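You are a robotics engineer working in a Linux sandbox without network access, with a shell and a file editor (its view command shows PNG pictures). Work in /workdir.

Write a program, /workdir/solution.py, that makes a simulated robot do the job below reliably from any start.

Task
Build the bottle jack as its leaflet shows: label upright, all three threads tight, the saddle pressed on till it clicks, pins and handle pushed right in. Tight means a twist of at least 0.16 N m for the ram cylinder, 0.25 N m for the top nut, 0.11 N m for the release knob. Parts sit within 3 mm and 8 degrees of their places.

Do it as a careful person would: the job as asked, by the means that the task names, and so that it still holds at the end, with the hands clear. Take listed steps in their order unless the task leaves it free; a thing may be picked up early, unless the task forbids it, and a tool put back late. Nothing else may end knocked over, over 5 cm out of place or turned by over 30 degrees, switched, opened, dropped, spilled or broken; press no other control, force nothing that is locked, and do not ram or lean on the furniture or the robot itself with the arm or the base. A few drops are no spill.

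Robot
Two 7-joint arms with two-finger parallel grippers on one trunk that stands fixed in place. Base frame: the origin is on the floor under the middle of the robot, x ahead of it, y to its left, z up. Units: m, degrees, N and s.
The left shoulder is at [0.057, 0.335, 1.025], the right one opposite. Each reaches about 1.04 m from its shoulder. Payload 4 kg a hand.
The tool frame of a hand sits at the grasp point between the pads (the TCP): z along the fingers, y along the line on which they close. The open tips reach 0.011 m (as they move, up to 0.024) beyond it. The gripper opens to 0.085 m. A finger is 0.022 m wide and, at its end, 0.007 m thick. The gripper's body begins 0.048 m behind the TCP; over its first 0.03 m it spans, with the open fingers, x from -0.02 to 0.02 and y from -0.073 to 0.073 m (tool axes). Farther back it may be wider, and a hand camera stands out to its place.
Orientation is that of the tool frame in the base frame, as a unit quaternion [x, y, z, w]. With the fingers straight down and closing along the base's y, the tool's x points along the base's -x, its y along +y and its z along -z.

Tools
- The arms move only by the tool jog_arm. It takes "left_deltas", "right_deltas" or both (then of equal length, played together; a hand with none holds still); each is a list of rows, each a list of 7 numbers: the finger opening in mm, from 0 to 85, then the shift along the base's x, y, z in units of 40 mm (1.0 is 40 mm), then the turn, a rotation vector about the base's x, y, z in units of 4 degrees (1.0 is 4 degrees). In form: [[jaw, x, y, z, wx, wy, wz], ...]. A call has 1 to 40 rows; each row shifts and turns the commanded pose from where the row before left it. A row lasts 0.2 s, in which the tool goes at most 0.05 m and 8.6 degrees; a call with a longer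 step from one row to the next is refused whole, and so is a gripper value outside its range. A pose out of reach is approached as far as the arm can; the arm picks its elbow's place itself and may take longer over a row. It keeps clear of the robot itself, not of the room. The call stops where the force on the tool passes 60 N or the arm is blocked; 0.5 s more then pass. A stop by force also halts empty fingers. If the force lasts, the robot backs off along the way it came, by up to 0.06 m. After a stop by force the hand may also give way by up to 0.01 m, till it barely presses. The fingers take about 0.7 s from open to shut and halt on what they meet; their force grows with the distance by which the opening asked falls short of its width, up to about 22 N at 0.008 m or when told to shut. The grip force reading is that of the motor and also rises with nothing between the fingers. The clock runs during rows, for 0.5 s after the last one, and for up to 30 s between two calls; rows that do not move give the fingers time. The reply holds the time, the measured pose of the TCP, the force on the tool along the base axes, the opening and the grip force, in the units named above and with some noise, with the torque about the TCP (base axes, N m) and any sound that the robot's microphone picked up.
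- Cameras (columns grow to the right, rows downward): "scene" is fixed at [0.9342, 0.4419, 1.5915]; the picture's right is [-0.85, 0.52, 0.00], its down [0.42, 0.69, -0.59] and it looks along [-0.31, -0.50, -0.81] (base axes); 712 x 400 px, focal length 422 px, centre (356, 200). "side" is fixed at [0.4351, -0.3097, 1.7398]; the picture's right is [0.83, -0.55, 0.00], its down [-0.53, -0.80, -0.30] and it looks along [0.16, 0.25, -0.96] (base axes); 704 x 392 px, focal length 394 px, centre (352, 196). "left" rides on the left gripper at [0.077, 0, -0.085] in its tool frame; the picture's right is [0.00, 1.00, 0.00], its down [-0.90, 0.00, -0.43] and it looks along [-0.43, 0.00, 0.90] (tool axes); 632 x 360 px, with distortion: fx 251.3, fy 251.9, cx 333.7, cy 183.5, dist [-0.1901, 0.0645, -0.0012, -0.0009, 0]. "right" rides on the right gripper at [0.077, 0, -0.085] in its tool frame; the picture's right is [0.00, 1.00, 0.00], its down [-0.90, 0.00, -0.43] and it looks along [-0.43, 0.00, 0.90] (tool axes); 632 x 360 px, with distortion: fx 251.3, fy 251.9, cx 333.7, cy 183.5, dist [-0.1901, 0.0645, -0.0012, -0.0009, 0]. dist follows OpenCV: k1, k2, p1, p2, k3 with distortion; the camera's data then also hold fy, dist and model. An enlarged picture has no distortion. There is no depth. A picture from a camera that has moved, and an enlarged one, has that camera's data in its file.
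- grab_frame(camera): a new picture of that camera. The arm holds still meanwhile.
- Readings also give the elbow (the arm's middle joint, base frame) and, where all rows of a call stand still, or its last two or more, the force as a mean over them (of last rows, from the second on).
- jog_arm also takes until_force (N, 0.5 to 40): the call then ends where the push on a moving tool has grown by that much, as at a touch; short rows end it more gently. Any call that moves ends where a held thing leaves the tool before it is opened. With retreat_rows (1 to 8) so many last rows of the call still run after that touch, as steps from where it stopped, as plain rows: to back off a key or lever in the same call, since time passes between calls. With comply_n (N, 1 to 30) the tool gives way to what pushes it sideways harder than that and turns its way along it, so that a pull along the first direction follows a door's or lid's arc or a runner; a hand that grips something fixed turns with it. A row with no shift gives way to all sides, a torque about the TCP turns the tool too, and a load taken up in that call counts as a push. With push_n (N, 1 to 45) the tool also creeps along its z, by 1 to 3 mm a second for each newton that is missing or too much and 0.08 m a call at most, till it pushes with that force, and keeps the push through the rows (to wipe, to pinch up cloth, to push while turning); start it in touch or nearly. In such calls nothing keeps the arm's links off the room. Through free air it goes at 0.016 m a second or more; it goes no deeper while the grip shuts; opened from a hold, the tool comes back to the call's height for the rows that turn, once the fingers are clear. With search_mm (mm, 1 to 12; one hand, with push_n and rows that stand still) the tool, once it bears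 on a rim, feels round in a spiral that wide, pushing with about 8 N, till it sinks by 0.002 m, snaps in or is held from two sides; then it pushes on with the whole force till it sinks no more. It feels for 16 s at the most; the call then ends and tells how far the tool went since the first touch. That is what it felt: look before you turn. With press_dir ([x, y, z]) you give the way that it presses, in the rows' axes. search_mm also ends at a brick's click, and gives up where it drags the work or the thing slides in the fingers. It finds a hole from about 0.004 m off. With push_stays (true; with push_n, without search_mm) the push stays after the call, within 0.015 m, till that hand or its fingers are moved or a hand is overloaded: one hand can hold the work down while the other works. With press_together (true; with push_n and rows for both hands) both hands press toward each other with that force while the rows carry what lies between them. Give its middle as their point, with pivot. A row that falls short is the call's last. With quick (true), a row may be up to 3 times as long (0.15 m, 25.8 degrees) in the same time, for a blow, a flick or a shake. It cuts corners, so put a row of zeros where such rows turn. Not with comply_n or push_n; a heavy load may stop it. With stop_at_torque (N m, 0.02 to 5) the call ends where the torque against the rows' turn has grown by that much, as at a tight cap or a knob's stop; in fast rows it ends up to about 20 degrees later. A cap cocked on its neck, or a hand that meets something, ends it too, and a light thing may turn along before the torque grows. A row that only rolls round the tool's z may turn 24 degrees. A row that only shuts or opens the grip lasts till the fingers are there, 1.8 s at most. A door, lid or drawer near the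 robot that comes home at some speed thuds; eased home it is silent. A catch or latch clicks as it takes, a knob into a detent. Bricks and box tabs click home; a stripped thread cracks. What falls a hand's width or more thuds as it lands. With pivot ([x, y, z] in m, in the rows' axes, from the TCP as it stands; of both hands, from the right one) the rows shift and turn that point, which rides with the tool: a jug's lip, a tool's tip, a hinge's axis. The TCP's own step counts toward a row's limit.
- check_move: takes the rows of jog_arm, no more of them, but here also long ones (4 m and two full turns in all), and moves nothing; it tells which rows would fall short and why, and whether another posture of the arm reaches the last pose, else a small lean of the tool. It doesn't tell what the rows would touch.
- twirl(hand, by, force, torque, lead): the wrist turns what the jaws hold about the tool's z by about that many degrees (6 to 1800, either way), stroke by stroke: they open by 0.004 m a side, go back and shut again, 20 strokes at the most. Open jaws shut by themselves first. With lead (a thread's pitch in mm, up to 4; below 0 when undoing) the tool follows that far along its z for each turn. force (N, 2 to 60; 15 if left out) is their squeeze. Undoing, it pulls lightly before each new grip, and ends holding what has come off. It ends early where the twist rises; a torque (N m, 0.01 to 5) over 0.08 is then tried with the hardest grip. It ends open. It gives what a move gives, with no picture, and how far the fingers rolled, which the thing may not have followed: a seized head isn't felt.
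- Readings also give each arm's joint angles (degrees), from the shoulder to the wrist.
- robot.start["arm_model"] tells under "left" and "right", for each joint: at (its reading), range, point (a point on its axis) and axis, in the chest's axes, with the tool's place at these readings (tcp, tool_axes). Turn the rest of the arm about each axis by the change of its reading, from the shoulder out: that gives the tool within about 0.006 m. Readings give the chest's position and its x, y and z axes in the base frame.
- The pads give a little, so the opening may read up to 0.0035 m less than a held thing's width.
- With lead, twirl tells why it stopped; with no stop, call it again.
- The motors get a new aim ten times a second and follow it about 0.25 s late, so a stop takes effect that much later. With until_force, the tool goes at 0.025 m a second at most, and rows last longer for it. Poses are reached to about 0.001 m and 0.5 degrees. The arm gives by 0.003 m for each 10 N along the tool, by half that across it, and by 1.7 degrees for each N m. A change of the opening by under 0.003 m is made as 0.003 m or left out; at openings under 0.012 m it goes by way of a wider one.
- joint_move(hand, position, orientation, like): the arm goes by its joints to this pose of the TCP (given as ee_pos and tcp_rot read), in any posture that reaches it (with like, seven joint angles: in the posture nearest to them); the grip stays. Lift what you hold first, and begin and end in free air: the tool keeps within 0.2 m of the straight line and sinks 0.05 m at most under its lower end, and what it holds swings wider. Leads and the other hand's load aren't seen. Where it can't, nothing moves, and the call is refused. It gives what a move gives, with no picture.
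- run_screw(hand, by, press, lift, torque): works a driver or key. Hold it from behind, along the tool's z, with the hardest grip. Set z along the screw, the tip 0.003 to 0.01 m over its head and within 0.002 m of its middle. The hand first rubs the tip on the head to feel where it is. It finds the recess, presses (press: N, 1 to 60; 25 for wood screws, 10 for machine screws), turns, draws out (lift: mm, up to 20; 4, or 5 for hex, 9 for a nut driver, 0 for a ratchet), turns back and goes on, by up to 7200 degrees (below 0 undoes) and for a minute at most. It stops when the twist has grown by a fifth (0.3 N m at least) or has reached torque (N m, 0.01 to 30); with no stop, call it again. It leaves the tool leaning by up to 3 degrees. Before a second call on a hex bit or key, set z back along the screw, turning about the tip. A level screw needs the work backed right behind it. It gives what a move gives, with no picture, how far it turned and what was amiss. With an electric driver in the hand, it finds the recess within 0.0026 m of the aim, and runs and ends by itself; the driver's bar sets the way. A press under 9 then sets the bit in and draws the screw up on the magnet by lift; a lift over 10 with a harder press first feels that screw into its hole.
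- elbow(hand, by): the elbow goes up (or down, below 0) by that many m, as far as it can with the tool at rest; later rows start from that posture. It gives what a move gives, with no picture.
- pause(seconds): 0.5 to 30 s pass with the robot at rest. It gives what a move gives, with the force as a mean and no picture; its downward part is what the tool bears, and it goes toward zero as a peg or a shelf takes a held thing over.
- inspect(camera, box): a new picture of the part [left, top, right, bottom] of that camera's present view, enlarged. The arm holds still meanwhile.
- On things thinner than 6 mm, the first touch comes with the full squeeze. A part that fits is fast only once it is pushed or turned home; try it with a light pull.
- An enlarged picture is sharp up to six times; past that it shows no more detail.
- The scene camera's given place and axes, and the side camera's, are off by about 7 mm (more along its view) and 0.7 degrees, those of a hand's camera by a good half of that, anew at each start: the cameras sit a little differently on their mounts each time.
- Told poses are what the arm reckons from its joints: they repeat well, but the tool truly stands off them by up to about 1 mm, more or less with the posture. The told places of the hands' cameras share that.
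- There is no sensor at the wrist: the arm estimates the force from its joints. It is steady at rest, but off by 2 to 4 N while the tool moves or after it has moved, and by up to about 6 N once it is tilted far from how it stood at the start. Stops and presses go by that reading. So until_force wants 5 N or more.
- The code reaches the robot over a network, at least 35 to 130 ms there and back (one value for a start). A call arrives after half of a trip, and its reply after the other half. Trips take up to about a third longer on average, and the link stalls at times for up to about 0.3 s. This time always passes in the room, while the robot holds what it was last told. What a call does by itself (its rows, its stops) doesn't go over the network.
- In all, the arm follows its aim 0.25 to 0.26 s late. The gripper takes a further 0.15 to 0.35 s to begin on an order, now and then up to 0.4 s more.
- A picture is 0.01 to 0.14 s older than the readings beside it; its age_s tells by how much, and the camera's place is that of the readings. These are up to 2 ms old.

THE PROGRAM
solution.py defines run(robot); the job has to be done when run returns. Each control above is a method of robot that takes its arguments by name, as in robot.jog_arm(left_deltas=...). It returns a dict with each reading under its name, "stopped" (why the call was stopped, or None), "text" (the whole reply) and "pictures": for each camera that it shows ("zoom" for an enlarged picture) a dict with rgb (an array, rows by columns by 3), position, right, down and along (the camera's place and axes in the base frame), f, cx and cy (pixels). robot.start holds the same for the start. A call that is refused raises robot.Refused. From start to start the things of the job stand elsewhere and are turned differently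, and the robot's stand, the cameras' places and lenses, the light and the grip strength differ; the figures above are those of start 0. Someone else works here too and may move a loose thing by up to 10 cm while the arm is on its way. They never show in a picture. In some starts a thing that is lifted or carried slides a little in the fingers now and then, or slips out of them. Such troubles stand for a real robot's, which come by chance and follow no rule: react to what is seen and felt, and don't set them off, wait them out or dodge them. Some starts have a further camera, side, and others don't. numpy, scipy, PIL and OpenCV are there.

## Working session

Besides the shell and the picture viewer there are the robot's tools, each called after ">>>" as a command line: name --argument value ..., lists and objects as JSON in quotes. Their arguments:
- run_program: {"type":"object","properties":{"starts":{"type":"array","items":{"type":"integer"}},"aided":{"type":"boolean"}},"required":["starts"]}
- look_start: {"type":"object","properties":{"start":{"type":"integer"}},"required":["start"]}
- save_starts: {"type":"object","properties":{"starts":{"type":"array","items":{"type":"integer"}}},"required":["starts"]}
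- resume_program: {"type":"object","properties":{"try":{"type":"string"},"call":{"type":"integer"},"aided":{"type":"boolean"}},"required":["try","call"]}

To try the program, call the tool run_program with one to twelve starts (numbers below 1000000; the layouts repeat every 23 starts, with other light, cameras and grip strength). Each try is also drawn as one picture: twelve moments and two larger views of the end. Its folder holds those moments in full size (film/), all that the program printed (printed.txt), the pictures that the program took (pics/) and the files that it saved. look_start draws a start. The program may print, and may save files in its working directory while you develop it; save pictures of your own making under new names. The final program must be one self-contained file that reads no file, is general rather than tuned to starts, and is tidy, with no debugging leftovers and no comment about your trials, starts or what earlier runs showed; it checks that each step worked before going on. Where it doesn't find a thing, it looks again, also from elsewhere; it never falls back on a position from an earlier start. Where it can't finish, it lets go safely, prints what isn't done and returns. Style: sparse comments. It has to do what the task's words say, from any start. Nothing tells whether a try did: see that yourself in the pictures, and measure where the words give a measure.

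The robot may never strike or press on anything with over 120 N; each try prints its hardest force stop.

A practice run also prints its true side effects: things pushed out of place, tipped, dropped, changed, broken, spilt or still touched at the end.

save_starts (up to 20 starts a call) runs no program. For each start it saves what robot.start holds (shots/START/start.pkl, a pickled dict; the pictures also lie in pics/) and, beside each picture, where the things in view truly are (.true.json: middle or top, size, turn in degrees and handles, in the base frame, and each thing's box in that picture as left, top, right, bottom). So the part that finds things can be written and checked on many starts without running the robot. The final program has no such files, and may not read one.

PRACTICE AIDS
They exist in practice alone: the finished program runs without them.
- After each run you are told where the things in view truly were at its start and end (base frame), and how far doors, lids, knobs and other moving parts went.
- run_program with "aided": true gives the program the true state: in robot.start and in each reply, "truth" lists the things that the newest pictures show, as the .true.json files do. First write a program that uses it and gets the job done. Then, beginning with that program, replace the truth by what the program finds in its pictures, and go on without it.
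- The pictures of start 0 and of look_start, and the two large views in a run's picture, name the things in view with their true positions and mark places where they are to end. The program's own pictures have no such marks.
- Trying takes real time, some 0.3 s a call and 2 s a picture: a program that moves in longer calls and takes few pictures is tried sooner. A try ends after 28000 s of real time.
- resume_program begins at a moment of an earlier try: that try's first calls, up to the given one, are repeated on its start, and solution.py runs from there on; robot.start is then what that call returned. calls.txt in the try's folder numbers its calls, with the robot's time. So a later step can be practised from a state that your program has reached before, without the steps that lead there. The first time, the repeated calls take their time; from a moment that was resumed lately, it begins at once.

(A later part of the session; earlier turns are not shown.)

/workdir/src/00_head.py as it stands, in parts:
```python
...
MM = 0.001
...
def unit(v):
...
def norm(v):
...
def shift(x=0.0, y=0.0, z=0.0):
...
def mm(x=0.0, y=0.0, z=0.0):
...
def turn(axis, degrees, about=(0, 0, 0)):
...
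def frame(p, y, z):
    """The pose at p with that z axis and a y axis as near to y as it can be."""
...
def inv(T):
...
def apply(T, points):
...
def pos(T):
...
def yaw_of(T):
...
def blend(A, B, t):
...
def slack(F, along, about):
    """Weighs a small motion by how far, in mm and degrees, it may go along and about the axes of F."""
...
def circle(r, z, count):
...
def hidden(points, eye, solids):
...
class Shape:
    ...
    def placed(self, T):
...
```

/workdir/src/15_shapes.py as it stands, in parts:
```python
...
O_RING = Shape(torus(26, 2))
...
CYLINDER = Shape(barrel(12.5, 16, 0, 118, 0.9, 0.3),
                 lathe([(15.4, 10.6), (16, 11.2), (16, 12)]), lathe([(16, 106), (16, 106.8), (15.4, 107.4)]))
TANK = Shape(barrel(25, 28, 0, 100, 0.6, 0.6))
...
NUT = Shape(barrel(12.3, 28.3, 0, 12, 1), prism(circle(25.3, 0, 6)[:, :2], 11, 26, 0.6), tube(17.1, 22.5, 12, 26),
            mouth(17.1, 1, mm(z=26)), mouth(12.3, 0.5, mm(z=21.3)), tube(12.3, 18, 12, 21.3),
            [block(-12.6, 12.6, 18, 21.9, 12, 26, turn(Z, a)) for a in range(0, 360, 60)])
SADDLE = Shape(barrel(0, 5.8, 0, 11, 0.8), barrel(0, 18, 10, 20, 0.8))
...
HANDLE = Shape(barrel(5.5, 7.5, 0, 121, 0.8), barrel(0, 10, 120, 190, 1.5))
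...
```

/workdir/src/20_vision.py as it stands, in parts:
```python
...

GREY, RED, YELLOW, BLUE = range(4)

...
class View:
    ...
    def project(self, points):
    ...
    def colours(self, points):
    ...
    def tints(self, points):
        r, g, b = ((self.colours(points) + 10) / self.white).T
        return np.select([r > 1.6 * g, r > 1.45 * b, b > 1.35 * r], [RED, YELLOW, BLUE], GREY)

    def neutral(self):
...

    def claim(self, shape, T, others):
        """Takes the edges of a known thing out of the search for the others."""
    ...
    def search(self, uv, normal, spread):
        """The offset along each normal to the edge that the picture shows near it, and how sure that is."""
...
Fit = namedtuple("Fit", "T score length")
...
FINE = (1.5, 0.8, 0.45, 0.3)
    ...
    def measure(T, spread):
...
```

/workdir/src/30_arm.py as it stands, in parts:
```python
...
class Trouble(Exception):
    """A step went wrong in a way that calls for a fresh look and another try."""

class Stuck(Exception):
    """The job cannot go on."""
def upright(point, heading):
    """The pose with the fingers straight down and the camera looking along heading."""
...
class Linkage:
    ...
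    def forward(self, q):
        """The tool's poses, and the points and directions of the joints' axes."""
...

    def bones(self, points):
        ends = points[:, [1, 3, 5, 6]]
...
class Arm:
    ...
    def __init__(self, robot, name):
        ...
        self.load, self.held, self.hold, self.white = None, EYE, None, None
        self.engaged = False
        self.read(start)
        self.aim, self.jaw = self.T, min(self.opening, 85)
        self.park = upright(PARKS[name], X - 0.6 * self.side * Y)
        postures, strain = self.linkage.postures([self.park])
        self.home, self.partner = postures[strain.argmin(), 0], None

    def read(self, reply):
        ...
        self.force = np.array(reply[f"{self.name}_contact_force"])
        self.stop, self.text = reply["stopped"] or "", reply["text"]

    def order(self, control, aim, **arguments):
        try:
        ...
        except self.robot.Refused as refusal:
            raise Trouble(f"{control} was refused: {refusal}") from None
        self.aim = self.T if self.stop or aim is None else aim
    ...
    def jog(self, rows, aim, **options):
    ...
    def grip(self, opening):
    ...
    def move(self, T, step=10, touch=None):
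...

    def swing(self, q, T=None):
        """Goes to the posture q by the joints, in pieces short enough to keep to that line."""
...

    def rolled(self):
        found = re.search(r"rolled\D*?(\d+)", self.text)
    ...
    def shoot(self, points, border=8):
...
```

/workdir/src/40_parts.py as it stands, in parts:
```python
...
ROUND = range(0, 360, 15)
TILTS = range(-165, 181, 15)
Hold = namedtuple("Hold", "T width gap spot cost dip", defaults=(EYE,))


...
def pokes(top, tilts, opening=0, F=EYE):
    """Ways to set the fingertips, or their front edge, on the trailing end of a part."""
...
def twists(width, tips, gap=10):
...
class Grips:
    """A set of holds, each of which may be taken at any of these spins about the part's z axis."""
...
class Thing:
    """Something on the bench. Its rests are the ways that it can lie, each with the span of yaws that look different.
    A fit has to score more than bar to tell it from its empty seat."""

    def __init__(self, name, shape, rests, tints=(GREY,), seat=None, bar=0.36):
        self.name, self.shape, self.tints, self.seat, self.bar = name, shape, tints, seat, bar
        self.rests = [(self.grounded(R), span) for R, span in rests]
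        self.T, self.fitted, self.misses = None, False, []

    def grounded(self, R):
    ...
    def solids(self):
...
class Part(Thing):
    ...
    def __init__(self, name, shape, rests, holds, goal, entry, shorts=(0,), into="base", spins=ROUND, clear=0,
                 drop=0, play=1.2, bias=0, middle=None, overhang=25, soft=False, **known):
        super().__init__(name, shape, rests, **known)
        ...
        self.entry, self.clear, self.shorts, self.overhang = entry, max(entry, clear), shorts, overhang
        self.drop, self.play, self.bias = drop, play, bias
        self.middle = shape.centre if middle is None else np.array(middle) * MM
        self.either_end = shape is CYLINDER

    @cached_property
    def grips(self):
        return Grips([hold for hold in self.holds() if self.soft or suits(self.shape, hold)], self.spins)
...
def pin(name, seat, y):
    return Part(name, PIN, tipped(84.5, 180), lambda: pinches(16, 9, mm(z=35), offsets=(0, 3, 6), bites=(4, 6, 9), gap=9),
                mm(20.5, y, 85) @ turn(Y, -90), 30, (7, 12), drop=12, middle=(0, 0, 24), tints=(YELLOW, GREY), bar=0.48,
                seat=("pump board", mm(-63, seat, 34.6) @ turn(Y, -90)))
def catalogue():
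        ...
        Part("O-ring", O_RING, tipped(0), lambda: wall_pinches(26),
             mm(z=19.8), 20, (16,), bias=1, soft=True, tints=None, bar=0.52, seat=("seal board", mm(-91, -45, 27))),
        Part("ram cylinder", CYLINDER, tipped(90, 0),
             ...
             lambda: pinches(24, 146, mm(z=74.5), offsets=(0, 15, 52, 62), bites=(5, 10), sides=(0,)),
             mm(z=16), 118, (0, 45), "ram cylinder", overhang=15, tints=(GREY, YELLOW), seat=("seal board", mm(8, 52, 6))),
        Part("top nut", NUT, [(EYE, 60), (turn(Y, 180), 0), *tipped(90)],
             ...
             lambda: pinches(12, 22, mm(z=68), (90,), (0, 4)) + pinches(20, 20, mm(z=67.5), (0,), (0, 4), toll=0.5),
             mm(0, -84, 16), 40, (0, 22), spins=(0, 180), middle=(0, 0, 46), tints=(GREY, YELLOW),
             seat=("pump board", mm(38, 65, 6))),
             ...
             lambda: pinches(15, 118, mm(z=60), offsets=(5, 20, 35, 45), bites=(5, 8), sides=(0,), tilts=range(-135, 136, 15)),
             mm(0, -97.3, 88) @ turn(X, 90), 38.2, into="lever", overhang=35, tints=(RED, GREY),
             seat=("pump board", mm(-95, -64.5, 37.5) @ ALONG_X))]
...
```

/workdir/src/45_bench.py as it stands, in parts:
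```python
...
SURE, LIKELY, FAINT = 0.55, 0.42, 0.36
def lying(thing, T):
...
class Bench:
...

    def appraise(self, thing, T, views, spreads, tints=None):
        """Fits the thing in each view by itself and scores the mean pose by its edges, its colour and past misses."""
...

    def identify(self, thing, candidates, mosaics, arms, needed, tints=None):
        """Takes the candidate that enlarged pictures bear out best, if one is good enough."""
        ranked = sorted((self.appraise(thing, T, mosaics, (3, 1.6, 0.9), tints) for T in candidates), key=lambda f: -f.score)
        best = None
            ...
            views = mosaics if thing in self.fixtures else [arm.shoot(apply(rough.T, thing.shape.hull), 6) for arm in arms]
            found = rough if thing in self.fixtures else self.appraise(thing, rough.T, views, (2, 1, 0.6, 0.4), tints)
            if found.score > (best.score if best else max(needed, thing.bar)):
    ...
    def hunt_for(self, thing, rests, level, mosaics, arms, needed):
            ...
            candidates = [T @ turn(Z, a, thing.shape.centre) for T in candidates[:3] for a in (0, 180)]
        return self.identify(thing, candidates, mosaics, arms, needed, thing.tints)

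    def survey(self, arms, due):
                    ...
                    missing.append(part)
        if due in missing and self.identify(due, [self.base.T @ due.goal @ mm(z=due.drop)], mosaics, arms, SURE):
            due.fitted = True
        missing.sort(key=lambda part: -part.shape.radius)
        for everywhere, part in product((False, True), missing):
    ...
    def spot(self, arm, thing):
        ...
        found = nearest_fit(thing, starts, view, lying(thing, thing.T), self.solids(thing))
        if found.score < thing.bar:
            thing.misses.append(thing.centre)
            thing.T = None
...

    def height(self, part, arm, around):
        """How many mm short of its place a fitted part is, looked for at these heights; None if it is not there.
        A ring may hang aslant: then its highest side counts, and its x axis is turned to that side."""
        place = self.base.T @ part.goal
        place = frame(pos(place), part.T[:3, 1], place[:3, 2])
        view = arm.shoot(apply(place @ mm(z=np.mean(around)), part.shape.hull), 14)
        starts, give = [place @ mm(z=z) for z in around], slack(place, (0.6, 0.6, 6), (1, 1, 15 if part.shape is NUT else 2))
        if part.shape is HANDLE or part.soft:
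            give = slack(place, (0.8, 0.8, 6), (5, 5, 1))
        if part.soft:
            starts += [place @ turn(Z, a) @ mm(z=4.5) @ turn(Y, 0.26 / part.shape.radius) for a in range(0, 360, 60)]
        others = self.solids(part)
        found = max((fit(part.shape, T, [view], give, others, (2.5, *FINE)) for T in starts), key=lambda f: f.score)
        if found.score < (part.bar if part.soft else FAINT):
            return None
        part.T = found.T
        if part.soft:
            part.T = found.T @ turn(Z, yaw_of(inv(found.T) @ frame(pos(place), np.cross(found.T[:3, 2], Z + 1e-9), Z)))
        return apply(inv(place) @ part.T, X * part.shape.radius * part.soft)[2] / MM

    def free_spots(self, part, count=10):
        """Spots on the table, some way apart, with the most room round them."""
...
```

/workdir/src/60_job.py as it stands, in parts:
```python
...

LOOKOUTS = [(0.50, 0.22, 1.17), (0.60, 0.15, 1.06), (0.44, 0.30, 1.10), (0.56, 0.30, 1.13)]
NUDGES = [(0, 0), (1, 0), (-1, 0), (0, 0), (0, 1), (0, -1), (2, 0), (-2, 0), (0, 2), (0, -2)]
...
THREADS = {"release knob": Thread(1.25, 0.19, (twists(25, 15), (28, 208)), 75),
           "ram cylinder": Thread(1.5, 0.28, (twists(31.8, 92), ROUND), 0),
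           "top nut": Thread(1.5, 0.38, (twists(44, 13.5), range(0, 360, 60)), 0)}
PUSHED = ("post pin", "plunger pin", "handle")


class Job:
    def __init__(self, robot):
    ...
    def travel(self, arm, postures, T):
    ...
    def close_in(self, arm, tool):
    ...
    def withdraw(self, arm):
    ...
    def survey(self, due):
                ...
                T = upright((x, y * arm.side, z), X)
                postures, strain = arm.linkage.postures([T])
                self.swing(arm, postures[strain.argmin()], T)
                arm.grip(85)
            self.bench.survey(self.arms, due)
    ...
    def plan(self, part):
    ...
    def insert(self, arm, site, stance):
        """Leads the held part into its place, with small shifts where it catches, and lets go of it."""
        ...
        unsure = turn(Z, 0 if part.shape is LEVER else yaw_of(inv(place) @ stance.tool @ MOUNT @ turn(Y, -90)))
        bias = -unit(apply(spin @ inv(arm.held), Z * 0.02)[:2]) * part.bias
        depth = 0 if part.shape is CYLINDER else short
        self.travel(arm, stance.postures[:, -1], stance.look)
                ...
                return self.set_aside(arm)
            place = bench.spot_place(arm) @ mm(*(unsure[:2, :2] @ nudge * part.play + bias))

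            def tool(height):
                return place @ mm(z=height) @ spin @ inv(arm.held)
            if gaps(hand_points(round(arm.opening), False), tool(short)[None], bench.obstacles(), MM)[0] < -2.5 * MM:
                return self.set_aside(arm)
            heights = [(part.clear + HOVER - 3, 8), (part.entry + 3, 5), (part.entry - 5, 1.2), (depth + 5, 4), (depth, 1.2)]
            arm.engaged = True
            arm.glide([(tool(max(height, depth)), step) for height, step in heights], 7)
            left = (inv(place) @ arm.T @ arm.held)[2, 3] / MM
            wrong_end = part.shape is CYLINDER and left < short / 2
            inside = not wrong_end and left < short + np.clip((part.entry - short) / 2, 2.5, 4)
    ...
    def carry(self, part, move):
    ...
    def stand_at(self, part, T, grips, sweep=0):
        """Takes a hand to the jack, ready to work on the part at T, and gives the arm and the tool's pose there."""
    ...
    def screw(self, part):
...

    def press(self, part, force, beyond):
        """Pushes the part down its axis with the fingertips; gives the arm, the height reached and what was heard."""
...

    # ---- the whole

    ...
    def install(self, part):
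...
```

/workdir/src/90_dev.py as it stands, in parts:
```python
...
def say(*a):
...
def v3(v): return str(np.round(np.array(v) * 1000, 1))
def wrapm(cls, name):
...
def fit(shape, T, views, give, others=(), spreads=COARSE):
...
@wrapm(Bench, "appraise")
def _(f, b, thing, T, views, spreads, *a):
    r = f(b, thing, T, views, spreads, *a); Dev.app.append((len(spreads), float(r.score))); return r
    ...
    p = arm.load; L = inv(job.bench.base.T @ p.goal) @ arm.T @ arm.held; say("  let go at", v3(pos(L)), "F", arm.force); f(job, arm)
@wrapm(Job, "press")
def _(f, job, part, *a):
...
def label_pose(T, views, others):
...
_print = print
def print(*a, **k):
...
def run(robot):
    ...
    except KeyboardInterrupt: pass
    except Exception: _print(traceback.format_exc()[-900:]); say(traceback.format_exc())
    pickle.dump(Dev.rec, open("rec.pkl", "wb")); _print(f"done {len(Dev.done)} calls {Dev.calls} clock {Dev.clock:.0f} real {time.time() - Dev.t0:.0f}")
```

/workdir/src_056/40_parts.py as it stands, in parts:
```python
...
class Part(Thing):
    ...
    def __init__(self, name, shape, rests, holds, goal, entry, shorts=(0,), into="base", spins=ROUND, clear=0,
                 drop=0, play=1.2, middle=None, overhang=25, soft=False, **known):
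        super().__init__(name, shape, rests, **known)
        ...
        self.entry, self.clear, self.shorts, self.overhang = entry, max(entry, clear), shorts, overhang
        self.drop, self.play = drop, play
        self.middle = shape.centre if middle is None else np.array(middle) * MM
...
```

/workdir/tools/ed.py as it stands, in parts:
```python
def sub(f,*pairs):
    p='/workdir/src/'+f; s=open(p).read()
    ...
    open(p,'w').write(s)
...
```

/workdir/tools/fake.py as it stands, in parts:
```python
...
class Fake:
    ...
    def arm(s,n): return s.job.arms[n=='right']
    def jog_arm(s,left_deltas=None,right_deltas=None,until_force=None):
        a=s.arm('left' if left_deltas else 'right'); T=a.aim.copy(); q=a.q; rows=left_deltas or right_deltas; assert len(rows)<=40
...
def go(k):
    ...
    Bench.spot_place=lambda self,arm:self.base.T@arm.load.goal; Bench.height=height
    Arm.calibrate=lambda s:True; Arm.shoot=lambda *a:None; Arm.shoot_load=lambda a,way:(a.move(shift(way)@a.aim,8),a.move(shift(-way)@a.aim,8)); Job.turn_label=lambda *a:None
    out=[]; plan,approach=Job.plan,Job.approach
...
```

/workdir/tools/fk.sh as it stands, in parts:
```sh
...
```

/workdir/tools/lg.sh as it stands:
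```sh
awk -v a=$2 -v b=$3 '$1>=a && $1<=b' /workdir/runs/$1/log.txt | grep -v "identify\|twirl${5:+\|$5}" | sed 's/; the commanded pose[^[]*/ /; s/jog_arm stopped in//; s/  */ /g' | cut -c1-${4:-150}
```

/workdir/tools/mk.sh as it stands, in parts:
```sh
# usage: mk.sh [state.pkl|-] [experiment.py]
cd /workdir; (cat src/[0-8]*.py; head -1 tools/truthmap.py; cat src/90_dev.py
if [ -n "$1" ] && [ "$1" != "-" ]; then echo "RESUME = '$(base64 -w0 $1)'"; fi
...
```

View /tmp/m.png

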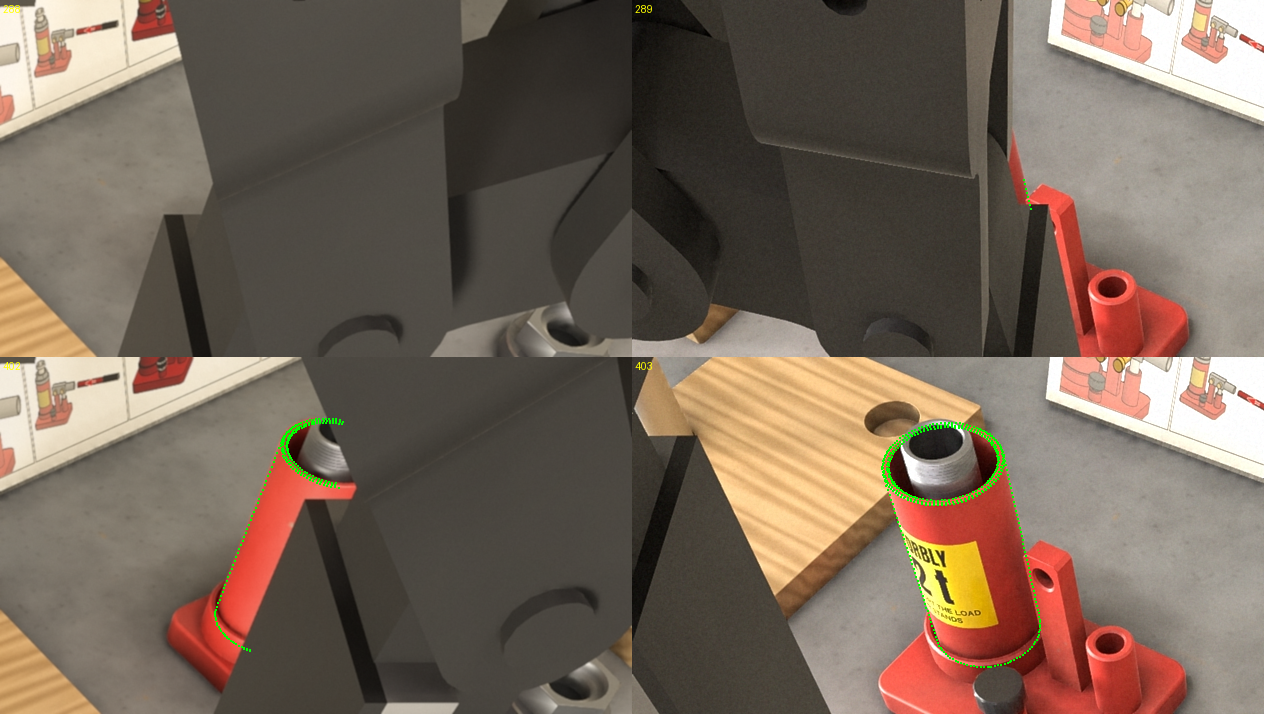

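```bash
cd /workdir && cp -r src src_057 && cat > /tmp/ed1.py <<'E'
import sys; sys.path.insert(0,'tools')
from ed import *
# colours
sub('20_vision.py','GREY, RED, YELLOW, BLUE = range(4)','GREY, BLACK, RED, YELLOW, BLUE = range(5)',
 '''        return np.select([r > 1.6 * g, r > 1.45 * b, b > 1.35 * r], [RED, YELLOW, BLUE], GREY)
''','''        return np.select([r > 1.6 * g, r > 1.45 * b, b > 1.35 * r, g < 0.47], [RED, YELLOW, BLUE, BLACK], GREY)

    def tinted(self, thing, T, others):
        """For each point that shows of the thing at T, whether it has one of the thing's colours."""
        skin = apply(T, thing.skin)
        shows = self.inside(self.project(skin)[0]) & ~hidden(skin, self.eye, thing.shape.placed(T) + self.screens + others)
        return list(np.isin(self.tints(skin[shows]), thing.tints)) if shows.any() else []
''')
sub('40_parts.py','TILTS = range(-165, 181, 15)\n','TILTS = range(-165, 181, 15)\nSTEEL = (GREY, BLACK)\n',
 'tints=(GREY,), seat=None, bar=0.36):','tints=STEEL, seat=None, bar=0.36):',
 '''        self.T, self.fitted, self.misses = None, False, []
''','''        self.skin, self.T, self.fitted, self.misses = shape.hull, None, False, []
''',
 '''        self.either_end = shape is CYLINDER
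''','''        self.either_end = shape is CYLINDER
        if soft:
            self.skin = circle(shape.solids[0].size[:2].mean(), 3.5 * MM, 60)
''',
 'tints=(YELLOW, GREY), bar=0.48','tints=(YELLOW, *STEEL), bar=0.48',
 'bias=1, soft=True, tints=None, bar=0.52,','soft=True, tints=(BLACK,), bar=0.42,',
 'soft=True, tints=None, bar=0.52,','soft=True, tints=(BLUE,), bar=0.42,',
 'overhang=15, tints=(GREY, YELLOW)','overhang=15, tints=(YELLOW, *STEEL)',
 'middle=(0, 0, 46), tints=(GREY, YELLOW)','middle=(0, 0, 46), tints=(YELLOW, *STEEL)',
 'tints=(RED, GREY)','tints=(RED, *STEEL)',
 'drop=0, play=1.2, bias=0, middle','drop=0, play=1.2, middle',
 'self.drop, self.play, self.bias = drop, play, bias','self.drop, self.play = drop, play')
between('45_bench.py','    def appraise(','    def claim(','''    def appraise(self, thing, T, views, spreads, by_colour=False):
        """Fits the thing in each view by itself and scores the mean pose by its edges, its colour and past misses."""
        others = self.solids(thing)
        fits = [fit(thing.shape, T, [view], lying(thing, T), others, spreads) for view in views]
        weights = np.array([f.length for f in fits]) + 1e-9
        score = np.average([f.score for f in fits], weights=weights)
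        trust = weights * np.array([f.score + 0.01 for f in fits]) ** 4
        T = blend(fits[0].T, fits[-1].T, trust[-1] / trust.sum())
        if by_colour or thing.soft:
            score *= min(0.3 + np.mean(sum((view.tinted(thing, f.T, others) for f, view in zip(fits, views)), []) or [0]), 1)
        misses = sum(norm(miss - apply(T, thing.shape.centre)) < 10 * MM for miss in thing.misses)
        return Fit(T, score * 0.8 ** misses, weights.sum())

''')
sub('40_parts.py','''    A fit has to score more than bar to tell it from its empty seat."""
''','''    A fit has to score more than bar to tell it from its empty seat."""
    soft = False
''')
sub('45_bench.py','needed, tints=None):','needed, by_colour=False):','(3, 1.6, 0.9), tints)','(3, 1.6, 0.9), by_colour)','(2, 1, 0.6, 0.4), tints)','(2, 1, 0.6, 0.4), by_colour)',
 'needed, thing.tints)','needed, True)',
 '''        if due in missing and self.identify(due, [self.base.T @ due.goal @ mm(z=due.drop)], mosaics, arms, SURE):
            due.fitted = True
''','''        if due in missing:
            places = [self.base.T @ due.goal @ mm(z=z) for z in ((0, 4, 9) if due.soft else (due.drop,))]
            due.fitted = self.identify(due, places, mosaics, arms, FAINT if due.soft else SURE)
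''',
 '''        if found.score < thing.bar:
''','''        if found.score < thing.bar or thing.soft and np.mean(view.tinted(thing, found.T, []) or [1]) < 0.25:
''')
between('45_bench.py','    def height(','    def free_spots(','''    def height(self, part, arm, around):
        """How many mm short of its place a fitted part is, looked for at these heights; None if it is not there."""
        place = self.base.T @ part.goal
        place = frame(pos(place), part.T[:3, 1], place[:3, 2])
        view = arm.shoot(apply(place @ mm(z=np.mean(around)), part.shape.hull), 14)
        starts, others = [place @ mm(z=z) for z in around], self.solids(part)
        if part.soft:
            fits = [Fit(T, np.mean(view.tinted(part, T, others) or [0]), 0) for T in starts]
        else:
            give = slack(place, (0.6, 0.6, 6), (1, 1, 15 if part.shape is NUT else 2))
            if part.shape is HANDLE:
                give = slack(place, (0.8, 0.8, 6), (5, 5, 1))
            fits = [fit(part.shape, T, [view], give, others, (2.5, *FINE)) for T in starts]
        found = max(fits, key=lambda f: f.score)
        if found.score < FAINT:
            return None
        part.T = found.T
        return (inv(place) @ part.T)[2, 3] / MM

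''')
# arm
sub('30_arm.py','''class Stuck(Exception):''','''class Refusal(Trouble):
    """The robot declined a call and did not move."""


class Stuck(Exception):''','raise Trouble(f"{control} was refused','raise Refusal(f"{control} was refused',
 '        self.engaged = False\n        self.read(start)','        self.engaged = self.clicked = False\n        self.read(start)',
 '''        self.stop, self.text = reply["stopped"] or "", reply["text"]
''','''        self.stop, self.text = reply["stopped"] or "", reply["text"]
        self.clicked |= bool(re.search("heard:.*(snap|click)", self.text))
''')
between('30_arm.py','    def swing(','    def rolled(','''    def lean(self, force, way):
        """Presses that way with that force for a moment, then eases off; gives the pose under the load."""
        poses = []
        for newtons in (force, 1):
            self.jog([np.zeros(6)] * 10, None, push_n=newtons, press_dir=way.tolist())
            poses.append(self.T)
        return poses[0]

    def swing(self, q, T=None):
        """Goes to the posture q by the joints, in pieces short enough to keep to that line."""
        for like in np.linspace(self.q, q, int(np.abs(q - self.q).max() / 45) + 2)[1:-1]:
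            self.assume(like)
        self.assume(q, T)

    def assume(self, q, T=None, halvings=3):
        T = self.linkage.forward(q)[0][0] if T is None else T
        try:
            self.order("joint_move", T, hand=self.name, position=pos(T).tolist(),
                       orientation=Rotation.from_matrix(T[:3, :3]).as_quat().tolist(), like=q.tolist())
        except Refusal:
            if halvings:
                self.assume((self.q + q) / 2, None, halvings - 1)
                self.assume(q, T, halvings - 1)
            else:
                self.move(T, 10, 15)
        if self.stop:
            raise Trouble(f"the {self.name} arm {self.stop}")

''')
# job
sub('60_job.py','(0.60, 0.15, 1.06)','(0.60, 0.21, 1.08)',
 '''        bias = -unit(apply(spin @ inv(arm.held), Z * 0.02)[:2]) * part.bias
''','','nudge * part.play + bias))','nudge * part.play))',
 '''            left = (inv(place) @ arm.T @ arm.held)[2, 3] / MM
            wrong_end''','''            if part.shape is TANK and part.entry - 3 < left() < part.entry + 4:
                arm.move(tool(left() - 22), 1.2, 28)
                arm.move(tool(left()), 3)
            left = left()
            wrong_end''',
 '''                return place @ mm(z=height) @ spin @ inv(arm.held)
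''','''                return place @ mm(z=height) @ spin @ inv(arm.held)

            def left():
                return (inv(place) @ arm.T @ arm.held)[2, 3] / MM
''')
sub('60_job.py','''            left = left()
            wrong_end = part.shape is CYLINDER and left < short / 2
            inside = not wrong_end and left < short + np.clip((part.entry - short) / 2, 2.5, 4)
            if not inside and not wrong_end and left < part.entry - 1:
                inside = not arm.move(tool(left + 4), 1, 7)
''','''            left = remaining()
            wrong_end = part.shape is CYLINDER and left < short / 2
            inside = not wrong_end and left < short + np.clip((part.entry - short) * 0.65, 2.5, 5 if part.shape is TANK else 4)
            if not inside and not wrong_end and left < part.entry - 1:
                inside = not arm.move(tool(left + 4), 1, 7)
'''.replace('* 0.65, 2.5, 5 if part.shape is TANK else 4)','/ 2, 2.5, 4) + (part.shape is TANK)'),
 'part.entry - 3 < left() <','part.entry - 3 < remaining() <','tool(left() - 22)','tool(remaining() - 22)','tool(left()), 3','tool(remaining()), 3','def left():','def remaining():')
between('60_job.py','    def press(','    # ---- the whole','''    def press(self, part, force):
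        """Pushes the part down its axis with the fingertips and gives the arm and the height at which they stopped."""
        top, place = part.shape.at[:, 2].max() / MM, self.bench.base.T @ part.goal
        axis, above = place[:3, 2], max((inv(place) @ part.T)[2, 3] / MM, part.soft * part.shorts[0]) + 6
        if part.name in SPANS:
            grips = Grips(pokes(top, (0,), SPANS[part.name]))
        else:
            grips = Grips(pokes(top, (45, 60, 75) if part.name in PUSHED else (0, 15, -15, 30)))
        line = part.T if part.shape is HANDLE else frame(pos(place), part.T[:3, 1], axis)
        start = shift(axis * above * MM - axis * (axis @ (pos(line) - pos(place)))) @ line
        arm, tool = self.stand_at(part, start, grips)
        self.close_in(arm, tool)
        arm.clicked = False
        arm.move(shift(-axis * (above + 2.5) * MM) @ tool, 1, 6)
        reached = arm.lean(force, -axis) if force else arm.T
        arm.move(tool, 4)
        self.withdraw(arm)
        return arm, above + axis @ (pos(reached) - pos(tool)) / MM

    def click(self, part):
        for force in (25, 45, 45):
            arm, reached = self.press(part, force)
            if arm.clicked:
                break
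        if self.measure(part, arm, (0, 4)) > 3 and reached > 2.5 or not arm.clicked and reached > 0.6:
            self.refit(part, "did not click")

    def push_home(self, part):
        for _ in range(3):
            arm, reached = self.press(part, FORCES.get(part.name))
            height = self.measure(part, arm, (0, 4, 8))
            if height < 1.8 if part.name in PUSHED else reached < (9 if part.shape is O_RING else 2):
                return
        self.refit(part, "does not go right in")

    def refit(self, part, fault):
        """Takes a part that sits badly out and puts it in anew."""
        self.carry(part, self.plan(part))
        raise Trouble(f"the {part.name} {fault}")

    def behold(self, arm, part):
        """A picture of a standing part from the robot's side."""
        heading = unit(X - 0.6 * arm.side * Y)
        T = upright(part.centre + 0.16 * (Z - heading), heading) @ turn(Y, -25)
        self.travel(arm, arm.linkage.easiest(T), T)
        arm.grip(85)
        view = arm.shoot(apply(part.T, part.shape.hull))
        seen = fit(part.shape, part.T, [view], lying(part, part.T), self.bench.solids(part))
        view.T = shift(pos(part.T) - pos(seen.T)) @ view.T
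        return view

    def turn_label(self, part):
        for _ in range(4):
            views = [self.behold(arm, part) for arm in self.arms]
            part.T, sure = label_pose(part.T, views, self.bench.solids(part))
            if part.T[2, 2] < 0:
                self.refit(part, "was upside down")
            off = yaw_of(inv(self.bench.base.T) @ part.T)
            if sure and abs(off) < 4:
                return
            by = np.clip(off, -100, 100)
            arm, tool = self.stand_at(part, part.T, Grips(twists(55.6, 86, 14)), int(by))
            self.close_in(arm, tool)
            arm.grip(0)
            arm.move(tool @ turn(Z, by))
            arm.grip(68)
            self.withdraw(arm)
            part.T = part.T @ turn(Z, -by)
        raise Trouble("the label of the tank is not in sight")

    def finish(self, part):
        if part.name in THREADS:
            return self.screw(part)
        if part.name in SPANS:
            self.push_home(part)
            return part.shape is TANK and self.turn_label(part)
        arm = min(self.arms, key=lambda arm: norm(pos(arm.T) - part.centre))
        height = self.measure(part, arm, sorted({0, part.drop, *part.shorts, part.entry / 2}))
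        if part.shape is SADDLE:
            self.click(part)
        elif height > 3.5 or part.name in PUSHED:
            self.push_home(part)

''')
sub('60_job.py','''PUSHED = ("post pin", "plunger pin", "handle")
''','''PUSHED = ("post pin", "plunger pin", "handle")
SPANS = {"O-ring": 44, "oil tank": 47, "wiper ring": 28}
FORCES = {"O-ring": 28, "oil tank": 35, "wiper ring": 12}
''','''                postures, strain = arm.linkage.postures([T])
                self.swing(arm, postures[strain.argmin()], T)
''','''                self.swing(arm, arm.linkage.easiest(T), T)
''')
sub('30_arm.py','''        postures, strain = self.linkage.postures([self.park])
        self.home, self.partner = postures[strain.argmin(), 0], None
''','''        self.home, self.partner = self.linkage.easiest(self.park)[0], None
''','''    def bones(self''','''    def easiest(self, T):
        postures, strain = self.postures([T])
        return postures[np.argsort(strain)[:2], 0]

    def bones(self''')
sub('90_dev.py','def _(f, b, thing, T, views, spreads, *a):','def _(f, b, thing, T, views, spreads, *a):')
E
python3 /tmp/ed1.py && sed -n '/def insert/,/def bring/p' src/60_job.py | sed -n 9,45p
```

```text
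        self.travel(arm, stance.postures[:, -1], stance.look)
        for nudge in NUDGES:
            if not bench.spot_load(arm, arm.shoot_load(place[:3, 2] * 15 * MM)):
                return self.set_aside(arm)
            place = bench.spot_place(arm) @ mm(*(unsure[:2, :2] @ nudge * part.play))

            def tool(height):
                return place @ mm(z=height) @ spin @ inv(arm.held)

            def remaining():
                return (inv(place) @ arm.T @ arm.held)[2, 3] / MM
            if gaps(hand_points(round(arm.opening), False), tool(short)[None], bench.obstacles(), MM)[0] < -2.5 * MM:
                return self.set_aside(arm)
            heights = [(part.clear + HOVER - 3, 8), (part.entry + 3, 5), (part.entry - 5, 1.2), (depth + 5, 4), (depth, 1.2)]
            arm.engaged = True
            arm.glide([(tool(max(height, depth)), step) for height, step in heights], 7)
            if part.shape is TANK and part.entry - 3 < remaining() < part.entry + 4:
                arm.move(tool(remaining() - 22), 1.2, 28)
                arm.move(tool(remaining()), 3)
            left = remaining()
            wrong_end = part.shape is CYLINDER and left < short / 2
            inside = not wrong_end and left < short + np.clip((part.entry - short) / 2, 2.5, 4) + (part.shape is TANK)
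            if not inside and not wrong_end and left < part.entry - 1:
                inside = not arm.move(tool(left + 4), 1, 7)
            if inside:
                self.let_go(arm)
                part.T, part.fitted = place @ mm(z=min(left, part.drop)) @ spin, True
                return
            arm.glide([(tool(min(left + 5, part.clear)), 2), (tool(part.clear + HOVER), 6), (stance.look, 8)], None)
            arm.engaged = False
            if wrong_end:
                arm.held, part.either_end = arm.held @ turn(Y, 180, CYLINDER.centre), False
                return self.set_aside(arm)
        raise Trouble(f"the {part.name} does not go in")

    def bring(self, part):
```

```bash
cd /workdir && python3 - <<'E'
import sys; sys.path.insert(0,'tools')
from ed import *
sub('60_job.py','''        if self.measure(part, arm, (0, 4)) > 3 and reached > 2.5 or not arm.clicked and reached > 0.6:
            self.refit(part, "did not click")''','''        if min(reached, self.measure(part, arm, (0, 4))) > 2:
            self.refit(part, "did not click")''','"wiper ring": 12}','"wiper ring": 18}')
sub('90_dev.py','''@wrapm(Job, "press")''','''@wrapm(Arm, "lean")
def _(f, arm, force, way):
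    a = arm.T; r = f(arm, force, way); say("  lean", force, v3(pos(r) - pos(a)), v3(pos(arm.T) - pos(a)), arm.force); return r
@wrapm(Job, "press")''')
E
cat > exp/t3.py <<'E'
def EXPERIMENT(job):
    for part in job.bench.parts[:4]: job.install(part)
E
sh tools/mk.sh runs/057_start8/state_194.pkl exp/t3.py
```

```text
2124 solution.py
```

>>> resume_program --try "057_start8" --call 194 --aided true

```text
start 8: the program ran to its end; ended at 913 s after 271 calls; force stops 0; side effects: none; picture: runs/061_start8/film.png
truly, at the start (base frame, m): tank o-ring middle [0.465, 0.191, 0.769], turned -96.0 degrees; oil tank middle [0.696, -0.006, 0.79], turned -179.0 degrees; jack ram middle [0.575, 0.276, 0.82], turned -96.0 degrees; wiper ring middle [0.487, 0.284, 0.769], turned -96.0 degrees; pump plunger middle [0.6, -0.177, 0.786], turned -88.0 degrees; pump lever middle [0.407, -0.05, 0.753], turned -65.0 degrees; clevis pin middle [0.479, -0.185, 0.775], turned -88.0 degrees; clevis pin middle [0.481, -0.243, 0.775], turned -88.0 degrees; jack handle middle [0.566, -0.309, 0.778], turned 2.0 degrees; ram cylinder middle [0.647, 0.382, 0.756], turned -12.0 degrees; top nut middle [0.557, 0.185, 0.771], turned -96.0 degrees; jack saddle middle [0.623, -0.107, 0.75], turned -88.0 degrees; release knob middle [0.68, -0.077, 0.753], turned -46.0 degrees; jack parts board middle [0.564, -0.244, 0.759], turned -88.0 degrees; jack base middle [0.589, 0.01, 0.788], turned -90.0 degrees; paste tin middle [0.559, 0.476, 0.749], turned -90.0 degrees
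truly, at the end (base frame, m): tank o-ring middle [0.598, 0.044, 0.761], turned 149.0 degrees; oil tank middle [0.597, 0.036, 0.821], turned -94.0 degrees; jack ram middle [0.575, 0.276, 0.82], turned -97.0 degrees; wiper ring middle [0.488, 0.284, 0.769], turned -97.0 degrees; pump plunger middle [0.6, -0.177, 0.786], turned -88.0 degrees; pump lever middle [0.407, -0.05, 0.753], turned -65.0 degrees; clevis pin middle [0.479, -0.185, 0.775], turned -88.0 degrees; clevis pin middle [0.481, -0.243, 0.775], turned -88.0 degrees; jack handle middle [0.566, -0.309, 0.778], turned 2.0 degrees; ram cylinder middle [0.598, 0.044, 0.815], turned 31.0 degrees; top nut middle [0.557, 0.185, 0.771], turned -97.0 degrees; jack saddle middle [0.623, -0.107, 0.75], turned -88.0 degrees; release knob middle [0.555, 0.0, 0.771], turned -94.0 degrees; jack parts board middle [0.561, 0.225, 0.755], turned -97.0 degrees; jack parts board middle [0.564, -0.244, 0.759], turned -88.0 degrees; jack base middle [0.588, 0.01, 0.788], turned -90.0 degrees
truly, parts that move: seal kit box inner wall turns from 90 (shut) to 0 (open) degrees: -0 at the start, -0 to -0 on the way, -0 at the end; seal kit box left front ear turns from 90 (shut) to 0 (open) degrees: -0 at the start, -0 to -0 on the way, -0 at the end
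358 oil tank: the oil tank is not on the jack
359 oil tank: the left arm stopped (left hand): the held thing left the tool; the commanded pose is now the measured one
mbda *a, **k: g(f, *a, **k))
                                                               ~^^^^^^^^^^^^
  File "solution.py", line 2076, in _
    Dev.skip = None; say("INSTALL", part.name); f(job, part); Dev.done.append(part.name)
                                                ~^^^^^^^^^^^
  File "solution.py", line 1924, in install
    self.survey(part)
    ~~~~~~~~~~~^^^^^^
  File "solution.py", line 2001, in <lambda>
    f = getattr(cls, name); setattr(cls, name, lambda *a, **k: g(f, *a, **k))
                                                               ~^^^^^^^^^^^^
  File "solution.py", line 2085, in _
    dump(job, part); return f(job, part)
                            ~^^^^^^^^^^^
  File "solution.py", line 1599, in survey
    raise Stuck(f"the {due.name if self.bench.base.T is not None else 'base'} is nowhere to be seen")
<run_path>.Stuck: the oil tank is nowhere to be seen

done 2 calls 463 clock 897 real 533
```

```bash
cd /workdir && sh tools/lg.sh 061_start8 0 900 140 " base\|squeeze\| spot\| place"
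```

```text
 194 0 INSTALL O-ring
 194 0 finish
 201 431 row 17 (left hand): touch [] [[-2.1, 1.4, 1.7]]
 203 436 lean 28 [ 0.4 -0.7 -5.1] [-0.1 -0.3 -3.1] [-1.2 0.2 1.9]
 205 439 press O-ring (28,) 4.8
 207 439 height O-ring 0.0 e[0.4 0.1 0.9] y148 t0
 207 439 INSTALL ram cylinder
 207 439 PLAN ram cylinder to goal left tilt 30/60 w31.8 cost 2.8 0s
 224 470 load ram cylinder True s0.53/0.53x14 slid [0.3 0. 0.1] [-0. 0.7 0.1] e[-0.1 0.4 0.7] y75 t180
 227 474 row 11 (left hand): touch [] [[-0.5, -1.5, -2.8]]
 233 479 load ram cylinder True s0.53/0.53x14 slid [-0. -0. 0.1] [0.1 0.3 0. ] e[0. 0.2 0.9] y75 t179
 236 482 row 9 (left hand): touch [] [[0.1, 0.2, -0.8]]
 241 485 load ram cylinder True s0.54/0.54x14 slid [-0.1 0. 0. ] [0. 0.1 0. ] e[-0.2 0.5 0.2] y75 t180
 255 505 load ram cylinder True s0.55/0.55x14 slid [ 0.3 -0.1 0.1] [ 0. -1.2 0.1] e[-0.7 -0. -0.3] y29 t91
 256 508 let go at [-216.1 17.2 1.9] F [-1.1 0. -0.2]
 258 512 PLAN ram cylinder to goal left tilt 45/45 w31.8 cost 2.7 0s
 280 551 load ram cylinder True s0.59/0.69x2 slid [-1. 0. 0.9] [-0.1 1.9 0.4] e[-0.2 -0.8 -0.1] y45 t1
 283 554 row 12 (left hand): touch [] [[4.3, 0.4, -4.8]]
 283 554 let go at [-0.1 0.8 5.1] F [ 4.3 0.4 -4.8]
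 285 558 finish
 295 575 height ram cylinder -0.8 s0.52/0.52x3 e[ 0.6 -0.5 -5.8] y45 t0
 304 698 height ram cylinder -5.6 s0.51/0.52x2 e[ 1.1 -0.2 -5.6] y31 t0
 304 698 INSTALL oil tank
 304 698 PLAN oil tank to goal right tilt 15/15 w55.6 cost 0.6 0s
 335 766 load oil tank True s0.54/0.54x14 slid [-0.1 0.1 -0.1] [-0.1 0.2 0. ] e[-0. 0.2 -0.3] y-90 t0
 338 775 let go at [ 0.5 0.6 -0.1] F [-0.8 -1.3 -3.7]
 340 778 finish
 354 812 lean 35 [ 0.7 -5.2 -5.1] [ 0.1 0.1 -5.4] [ 0.3 -1.7 0.2]
 356 815 press oil tank (35,) -5.0
 358 815 height oil tank None s0.24/0.24x3 e[ 0.2 -0.1 -49. ] y-89 t0
 358 815 !! oil tank: the oil tank is not on the jack
 359 816 joint_move stopped (left hand): the held thing left the tool [] []
 359 816 !! oil tank: the left arm stopped (left hand): the held thing left the tool 
 389 842 survey 22s missing ['oil tank']
 413 861 survey 20s missing ['oil tank']
 437 878 survey 22s missing ['oil tank']
 463 897 survey 29s missing ['oil tank']
 463 897 Traceback (most recent call last):
```

```bash
cd /workdir && grep -H -B3 "no longer in the fingers" runs/0*/log.txt | grep -v "identify\|^--\| base \|spot " | sed 's/runs.//; s/.log.txt//; s/; the commanded pose[^[]*/ /; s/  */ /g' | cut -c1-150 | tail -40; grep -H "load .*slid" runs/05[67]*/log.txt | python3 -c "
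import sys,re
for l in sys.stdin:
    m=re.search(r'slid \[([^\]]*)\] \[([^\]]*)\]',l); v=[abs(float(x)) for x in m[1].split()]; r=[abs(float(x)) for x in m[2].split()]
    if max(v)>2.5 or max(r)>4: print(re.sub(r' +',' ',l.strip())[5:140].replace('/log.txt',''))
"
```

```text
047_start4- 163 361 squeeze 56.0 1.8 F [ 0.8 -0.2 1.8] off [-0.1 -0.1 0.4]
047_start4- 169 368 load O-ring False s0.05/0.36x14 slid [0. 0. 0.] [0. 0. 0.] e[ 147.6 -143.4 24.3] y-78 t0
047_start4: 169 368 !! O-ring: the O-ring is no longer in the fingers
056_start0- 230 335 joint_move stopped (right hand): the held thing left the tool [] []
056_start0: 231 336 !! release knob: the release knob is no longer in the fingers
057_start14- 422 946 place s0.43/0.43x1 [-0.5 0.2 -0. ] [0. 0. 0.]
057_start14- 426 962 jog_arm stopped in row 8 (left hand): the held thing left the tool [] [[0.1, 1.1, -1.5]]
057_start14: 427 963 !! ram: the ram is no longer in the fingers
057_start14- 736 1595 squeeze [(0.0, 15.1, 34.9)] F [-0.1 0.4 0.1] off [-0.1 0.2 0.2]
057_start14- 743 1612 joint_move stopped (right hand): the held thing left the tool [] []
057_start14: 744 1614 !! handle: the handle is no longer in the fingers
056_start0: 151 208 load release knob True s0.45/0.52x14 slid [-3.1 -0. 3.5] [ 0.1 -5.1 -0.1] e[ 0.8 2.4 -0.4] y-9 t0
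056_start1: 195 418 load ram cylinder True s0.46/0.54x14 slid [10.5 0.1 4.1] [ 0.1 1.6 -0. ] e[ 0.9 1.3 -11.6] y75 t179
056_start8: 222 468 load ram cylinder True s0.47/0.56x14 slid [9.3 0. 4.5] [0.2 2.1 0.2] e[ 0.8 0.1 -11.4] y75 t180
057_start1: 464 998 load oil tank True s0.32/0.57x14 slid [-0.1 -0. 3.6] [ 0. 0. -0.1] e[ 0.3 -0.3 0.4] y-94 t0
057_start1: 845 1659 load top nut True s0.31/0.58x14 slid [0.5 0. 3.2] [ 0. -0. 0.1] e[-0.6 0. 0.4] y120 t0
057_start11: 309 691 load ram True s0.33/0.51x14 slid [-2.1 0.2 2.6] [-0.2 -2.4 0.1] e[ 0.8 0.3 -0.5] y-26 t3
057_start14: 800 1716 load handle True s0.43/0.64x14 slid [-3.4 -0.1 2.4] [ 0.1 0.7 -0.1] e[-0. 0.8 -3.8] y-90 t13
057_start14: 827 1746 load handle True s0.57/0.65x14 slid [-1.1 -0.1 -3.7] [ 0.1 2.7 -0.1] e[ 0.4 -0.2 0.3] y-90 t12
057_start20: 338 778 load oil tank True s0.16/0.69x2 slid [-5.6 -0.4 0.7] [ 0.6 -9.8 -0.5] e[ 0.9 0.2 -0.3] y-82 t10
057_start3: 320 648 load ram cylinder True s0.31/0.42x14 slid [-1.1 0. 3.6] [-0. 0.6 0.1] e[ 0.4 -0.1 0.8] y116 t89
```

```bash
cd /workdir && python3 - <<'E'
import sys; sys.path.insert(0,'tools')
from ed import *
between('60_job.py','    def behold(','    # ---- the whole','''    def behold(self, arm, part):
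        """Looks at a standing part from the robot's side; gives the picture and how high the part stands."""
        heading = unit(X - 0.6 * arm.side * Y)
        T = upright(part.centre + 0.16 * (Z - heading), heading) @ turn(Y, -25)
        self.travel(arm, arm.linkage.easiest(T), T)
        arm.grip(85)
        height = self.measure(part, arm, (0, 4, 8))
        view = arm.shoot(apply(part.T, part.shape.hull))
        view.T = shift(pos(part.T) - pos(fit(part.shape, part.T, [view], lying(part, part.T), self.bench.solids(part)).T)) @ view.T
        return view, height, pos(part.T)

    def settle_tank(self, part):
        """Turns the label to the front and pushes the tank down on its O-ring."""
        for pushes in range(4):
            views, heights, places = zip(*(self.behold(arm, part) for arm in self.arms))
            views[0].T = shift(places[1] - places[0]) @ views[0].T
            part.T, sure = label_pose(part.T, views, self.bench.solids(part))
            if part.T[2, 2] < 0:
                self.refit(part, "was upside down")
            off = yaw_of(inv(self.bench.base.T) @ part.T)
            if sure and abs(off) < 4 and np.mean(heights) < 1.8 + 0.5 * pushes:
                return
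            by = np.clip(off, -100, 100)
            arm, tool = self.stand_at(part, part.T, Grips(twists(55.6, 86, 14)), int(by))
            self.close_in(arm, tool)
            arm.grip(0)
            arm.move(tool @ turn(Z, by))
            arm.shove(-Z)
            arm.grip(68)
            self.withdraw(arm)
            part.T = part.T @ turn(Z, -by)
        self.refit(part, "does not sit right")

    def finish(self, part):
        if part.name in THREADS:
            self.screw(part)
        elif part.shape is TANK:
            self.settle_tank(part)
        elif part.soft:
            self.push_home(part)
        else:
            arm = min(self.arms, key=lambda arm: norm(pos(arm.T) - part.centre))
            height = self.measure(part, arm, sorted({0, part.drop, *part.shorts, part.entry / 2}))
            if part.shape is SADDLE:
                self.click(part)
            elif height > 3.5 or part.name in PUSHED:
                self.push_home(part)

''')
sub('60_job.py','''                arm.move(tool(remaining() - 22), 1.2, 28)
                arm.move(tool(remaining()), 3)
''','''                arm.shove(-Z)
''','''SPANS = {"O-ring": 44, "oil tank": 47, "wiper ring": 28}
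FORCES = {"O-ring": 28, "oil tank": 35, "wiper ring": 18}
''','','''        if part.name in SPANS:
            grips = Grips(pokes(top, (0,), SPANS[part.name]))''','''        if part.soft:
            grips = Grips(pokes(top, (0,), 44 if part.shape is O_RING else 28))''',
'FORCES.get(part.name))','part.soft * (28 if part.shape is O_RING else 12))')
sub('30_arm.py','''    def swing(self, q''','''    def shove(self, way):
        """Pushes the held part firmly that way, and eases off where it gets to."""
        start = self.T
        self.move(shift(way * 22 * MM) @ start, 1.2, 28)
        self.move(shift(way * (way @ (pos(self.T) - pos(start)))) @ start, 3)

    def swing(self, q''')
sub('90_dev.py','''@wrapm(Job, "press")''','''@wrapm(Arm, "shove")
def _(f, arm, way):
    a = arm.T; f(arm, way); say("  shove", v3(pos(arm.T) - pos(a)), arm.force)
@wrapm(Job, "press")''','_print(traceback.format_exc()[-900:])','_print(traceback.format_exc()[-250:])')
# offline check
sub('../tools/fake.py','until_force=None):','until_force=None,**k):','Job.turn_label=lambda *a:None','Job.settle_tank=lambda s,p:[s.travel(a,a.linkage.easiest(T),T) for a in s.arms for h in [unit(X-0.6*a.side*Y)] for T in [upright(p.centre+0.16*(Z-h),h)@turn(Y,-25)]]')
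E
cat > /tmp/lo.py <<'E'
import sys; sys.path.insert(0,'tools')
from replan import *
R,job,part=load('057_start3',296)
job.bench.survey=lambda *a:print('ok',[pos(a.T).round(2) for a in job.arms]); part.T=None
for k in range(2):
    try: job.survey(part)
    except Stuck as e: print(e)
E
export OMP_NUM_THREADS=1 OPENBLAS_NUM_THREADS=1; python3 /tmp/lo.py; sh tools/fk.sh "0 1 2 5" "6 7 9 10" 60
```

```text
ok [array([0.5 , 0.22, 1.17]), array([ 0.5 , -0.22,  1.17])]
ok [array([0.6 , 0.21, 1.08]), array([ 0.6 , -0.21,  1.08])]
ok [array([0.44, 0.3 , 1.1 ]), array([ 0.44, -0.3 ,  1.1 ])]
ok [array([0.56, 0.3 , 1.13]), array([ 0.56, -0.3 ,  1.13])]
the ram cylinder is nowhere to be seen
ok [array([0.5 , 0.22, 1.17]), array([ 0.5 , -0.22,  1.17])]
ok [array([0.6 , 0.21, 1.08]), array([ 0.6 , -0.21,  1.08])]
ok [array([0.44, 0.3 , 1.1 ]), array([ 0.44, -0.3 ,  1.1 ])]
ok [array([0.56, 0.3 , 1.13]), array([ 0.56, -0.3 ,  1.13])]
the ram cylinder is nowhere to be seen
 8 wiper ring: no hand can get at the wiper ring
 1 Stopped because the wiper ring could not be fitted. 
 1 0 cpu 6s robot 663s calls 297 drag [-24. -28.] knob 
 1 1 cpu 16s robot 941s calls 420 drag [0. 0.] knob r0/
 1 2 cpu 12s robot 789s calls 361 drag [0. 0.] knob r0/
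 8 wiper ring: no hand can get at the wiper ring
 1 Stopped because the wiper ring could not be fitted. 
 1 5 cpu 6s robot 630s calls 287 drag [-12.  -4.] knob 
 8 wiper ring: no hand can get at the wiper ring
 1 Stopped because the wiper ring could not be fitted. 
 1 6 cpu 5s robot 587s calls 269 drag [-8. 24.] knob r1
 8 wiper ring: no hand can get at the wiper ring
 1 Stopped because the wiper ring could not be fitted. 
 1 7 cpu 6s robot 613s calls 280 drag [  0. -32.] knob 
 8 wiper ring: no hand can get at the wiper ring
 1 Stopped because the wiper ring could not be fitted. 
 1 9 cpu 6s robot 688s calls 301 drag [-32. -12.] knob 
 8 wiper ring: no hand can get at the wiper ring
 1 Stopped because the wiper ring could not be fitted. 
 1 10 cpu 5s robot 663s calls 298 drag [-32. -12.] knob
```

```bash
cd /workdir && python3 - <<'E'
import sys; sys.path.insert(0,'tools')
from ed import *
sub('60_job.py','pokes(top, (0,), 44 if','pokes(top, (0, 15, -15, 30, -30), 44 if')
E
sh tools/fk.sh "0 5 6 7 9 10 12 13" "15 16 17 18 19 4 3 8" 60
```

```text
 1 0 cpu 13s robot 861s calls 392 drag [-24. -28.] knob
 1 5 cpu 12s robot 855s calls 390 drag [-12.  -4.] knob
 1 6 cpu 12s robot 832s calls 380 drag [-8. 24.] knob r
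 1 7 cpu 12s robot 819s calls 378 drag [  0. -32.] knob
 1 9 cpu 12s robot 852s calls 384 drag [-32. -12.] knob
 1 10 cpu 11s robot 848s calls 390 drag [-32. -12.] kno
 1 12 cpu 10s robot 893s calls 398 drag [-28. -20.] kno
 1 13 cpu 9s robot 796s calls 368 drag [0. 0.] knob r0/
 1 15 cpu 14s robot 799s calls 368 drag [0. 0.] knob r0
 1 16 cpu 12s robot 860s calls 393 drag [-20. -36.] kno
 1 17 cpu 12s robot 839s calls 376 drag [0. 0.] knob r0
 1 18 cpu 13s robot 842s calls 382 drag [0. 0.] knob r1
 1 19 cpu 15s robot 871s calls 385 drag [0. 0.] knob l1
 1 4 cpu 10s robot 795s calls 366 drag [0. 0.] knob r0/
 1 3 cpu 11s robot 819s calls 374 drag [0. 0.] knob r0/
 1 8 cpu 11s robot 881s calls 393 drag [0. 0.] knob r0/
```

```bash
cd /workdir && sh tools/mk.sh - && cp -r src src_062
```

```text
2132 solution.py
```

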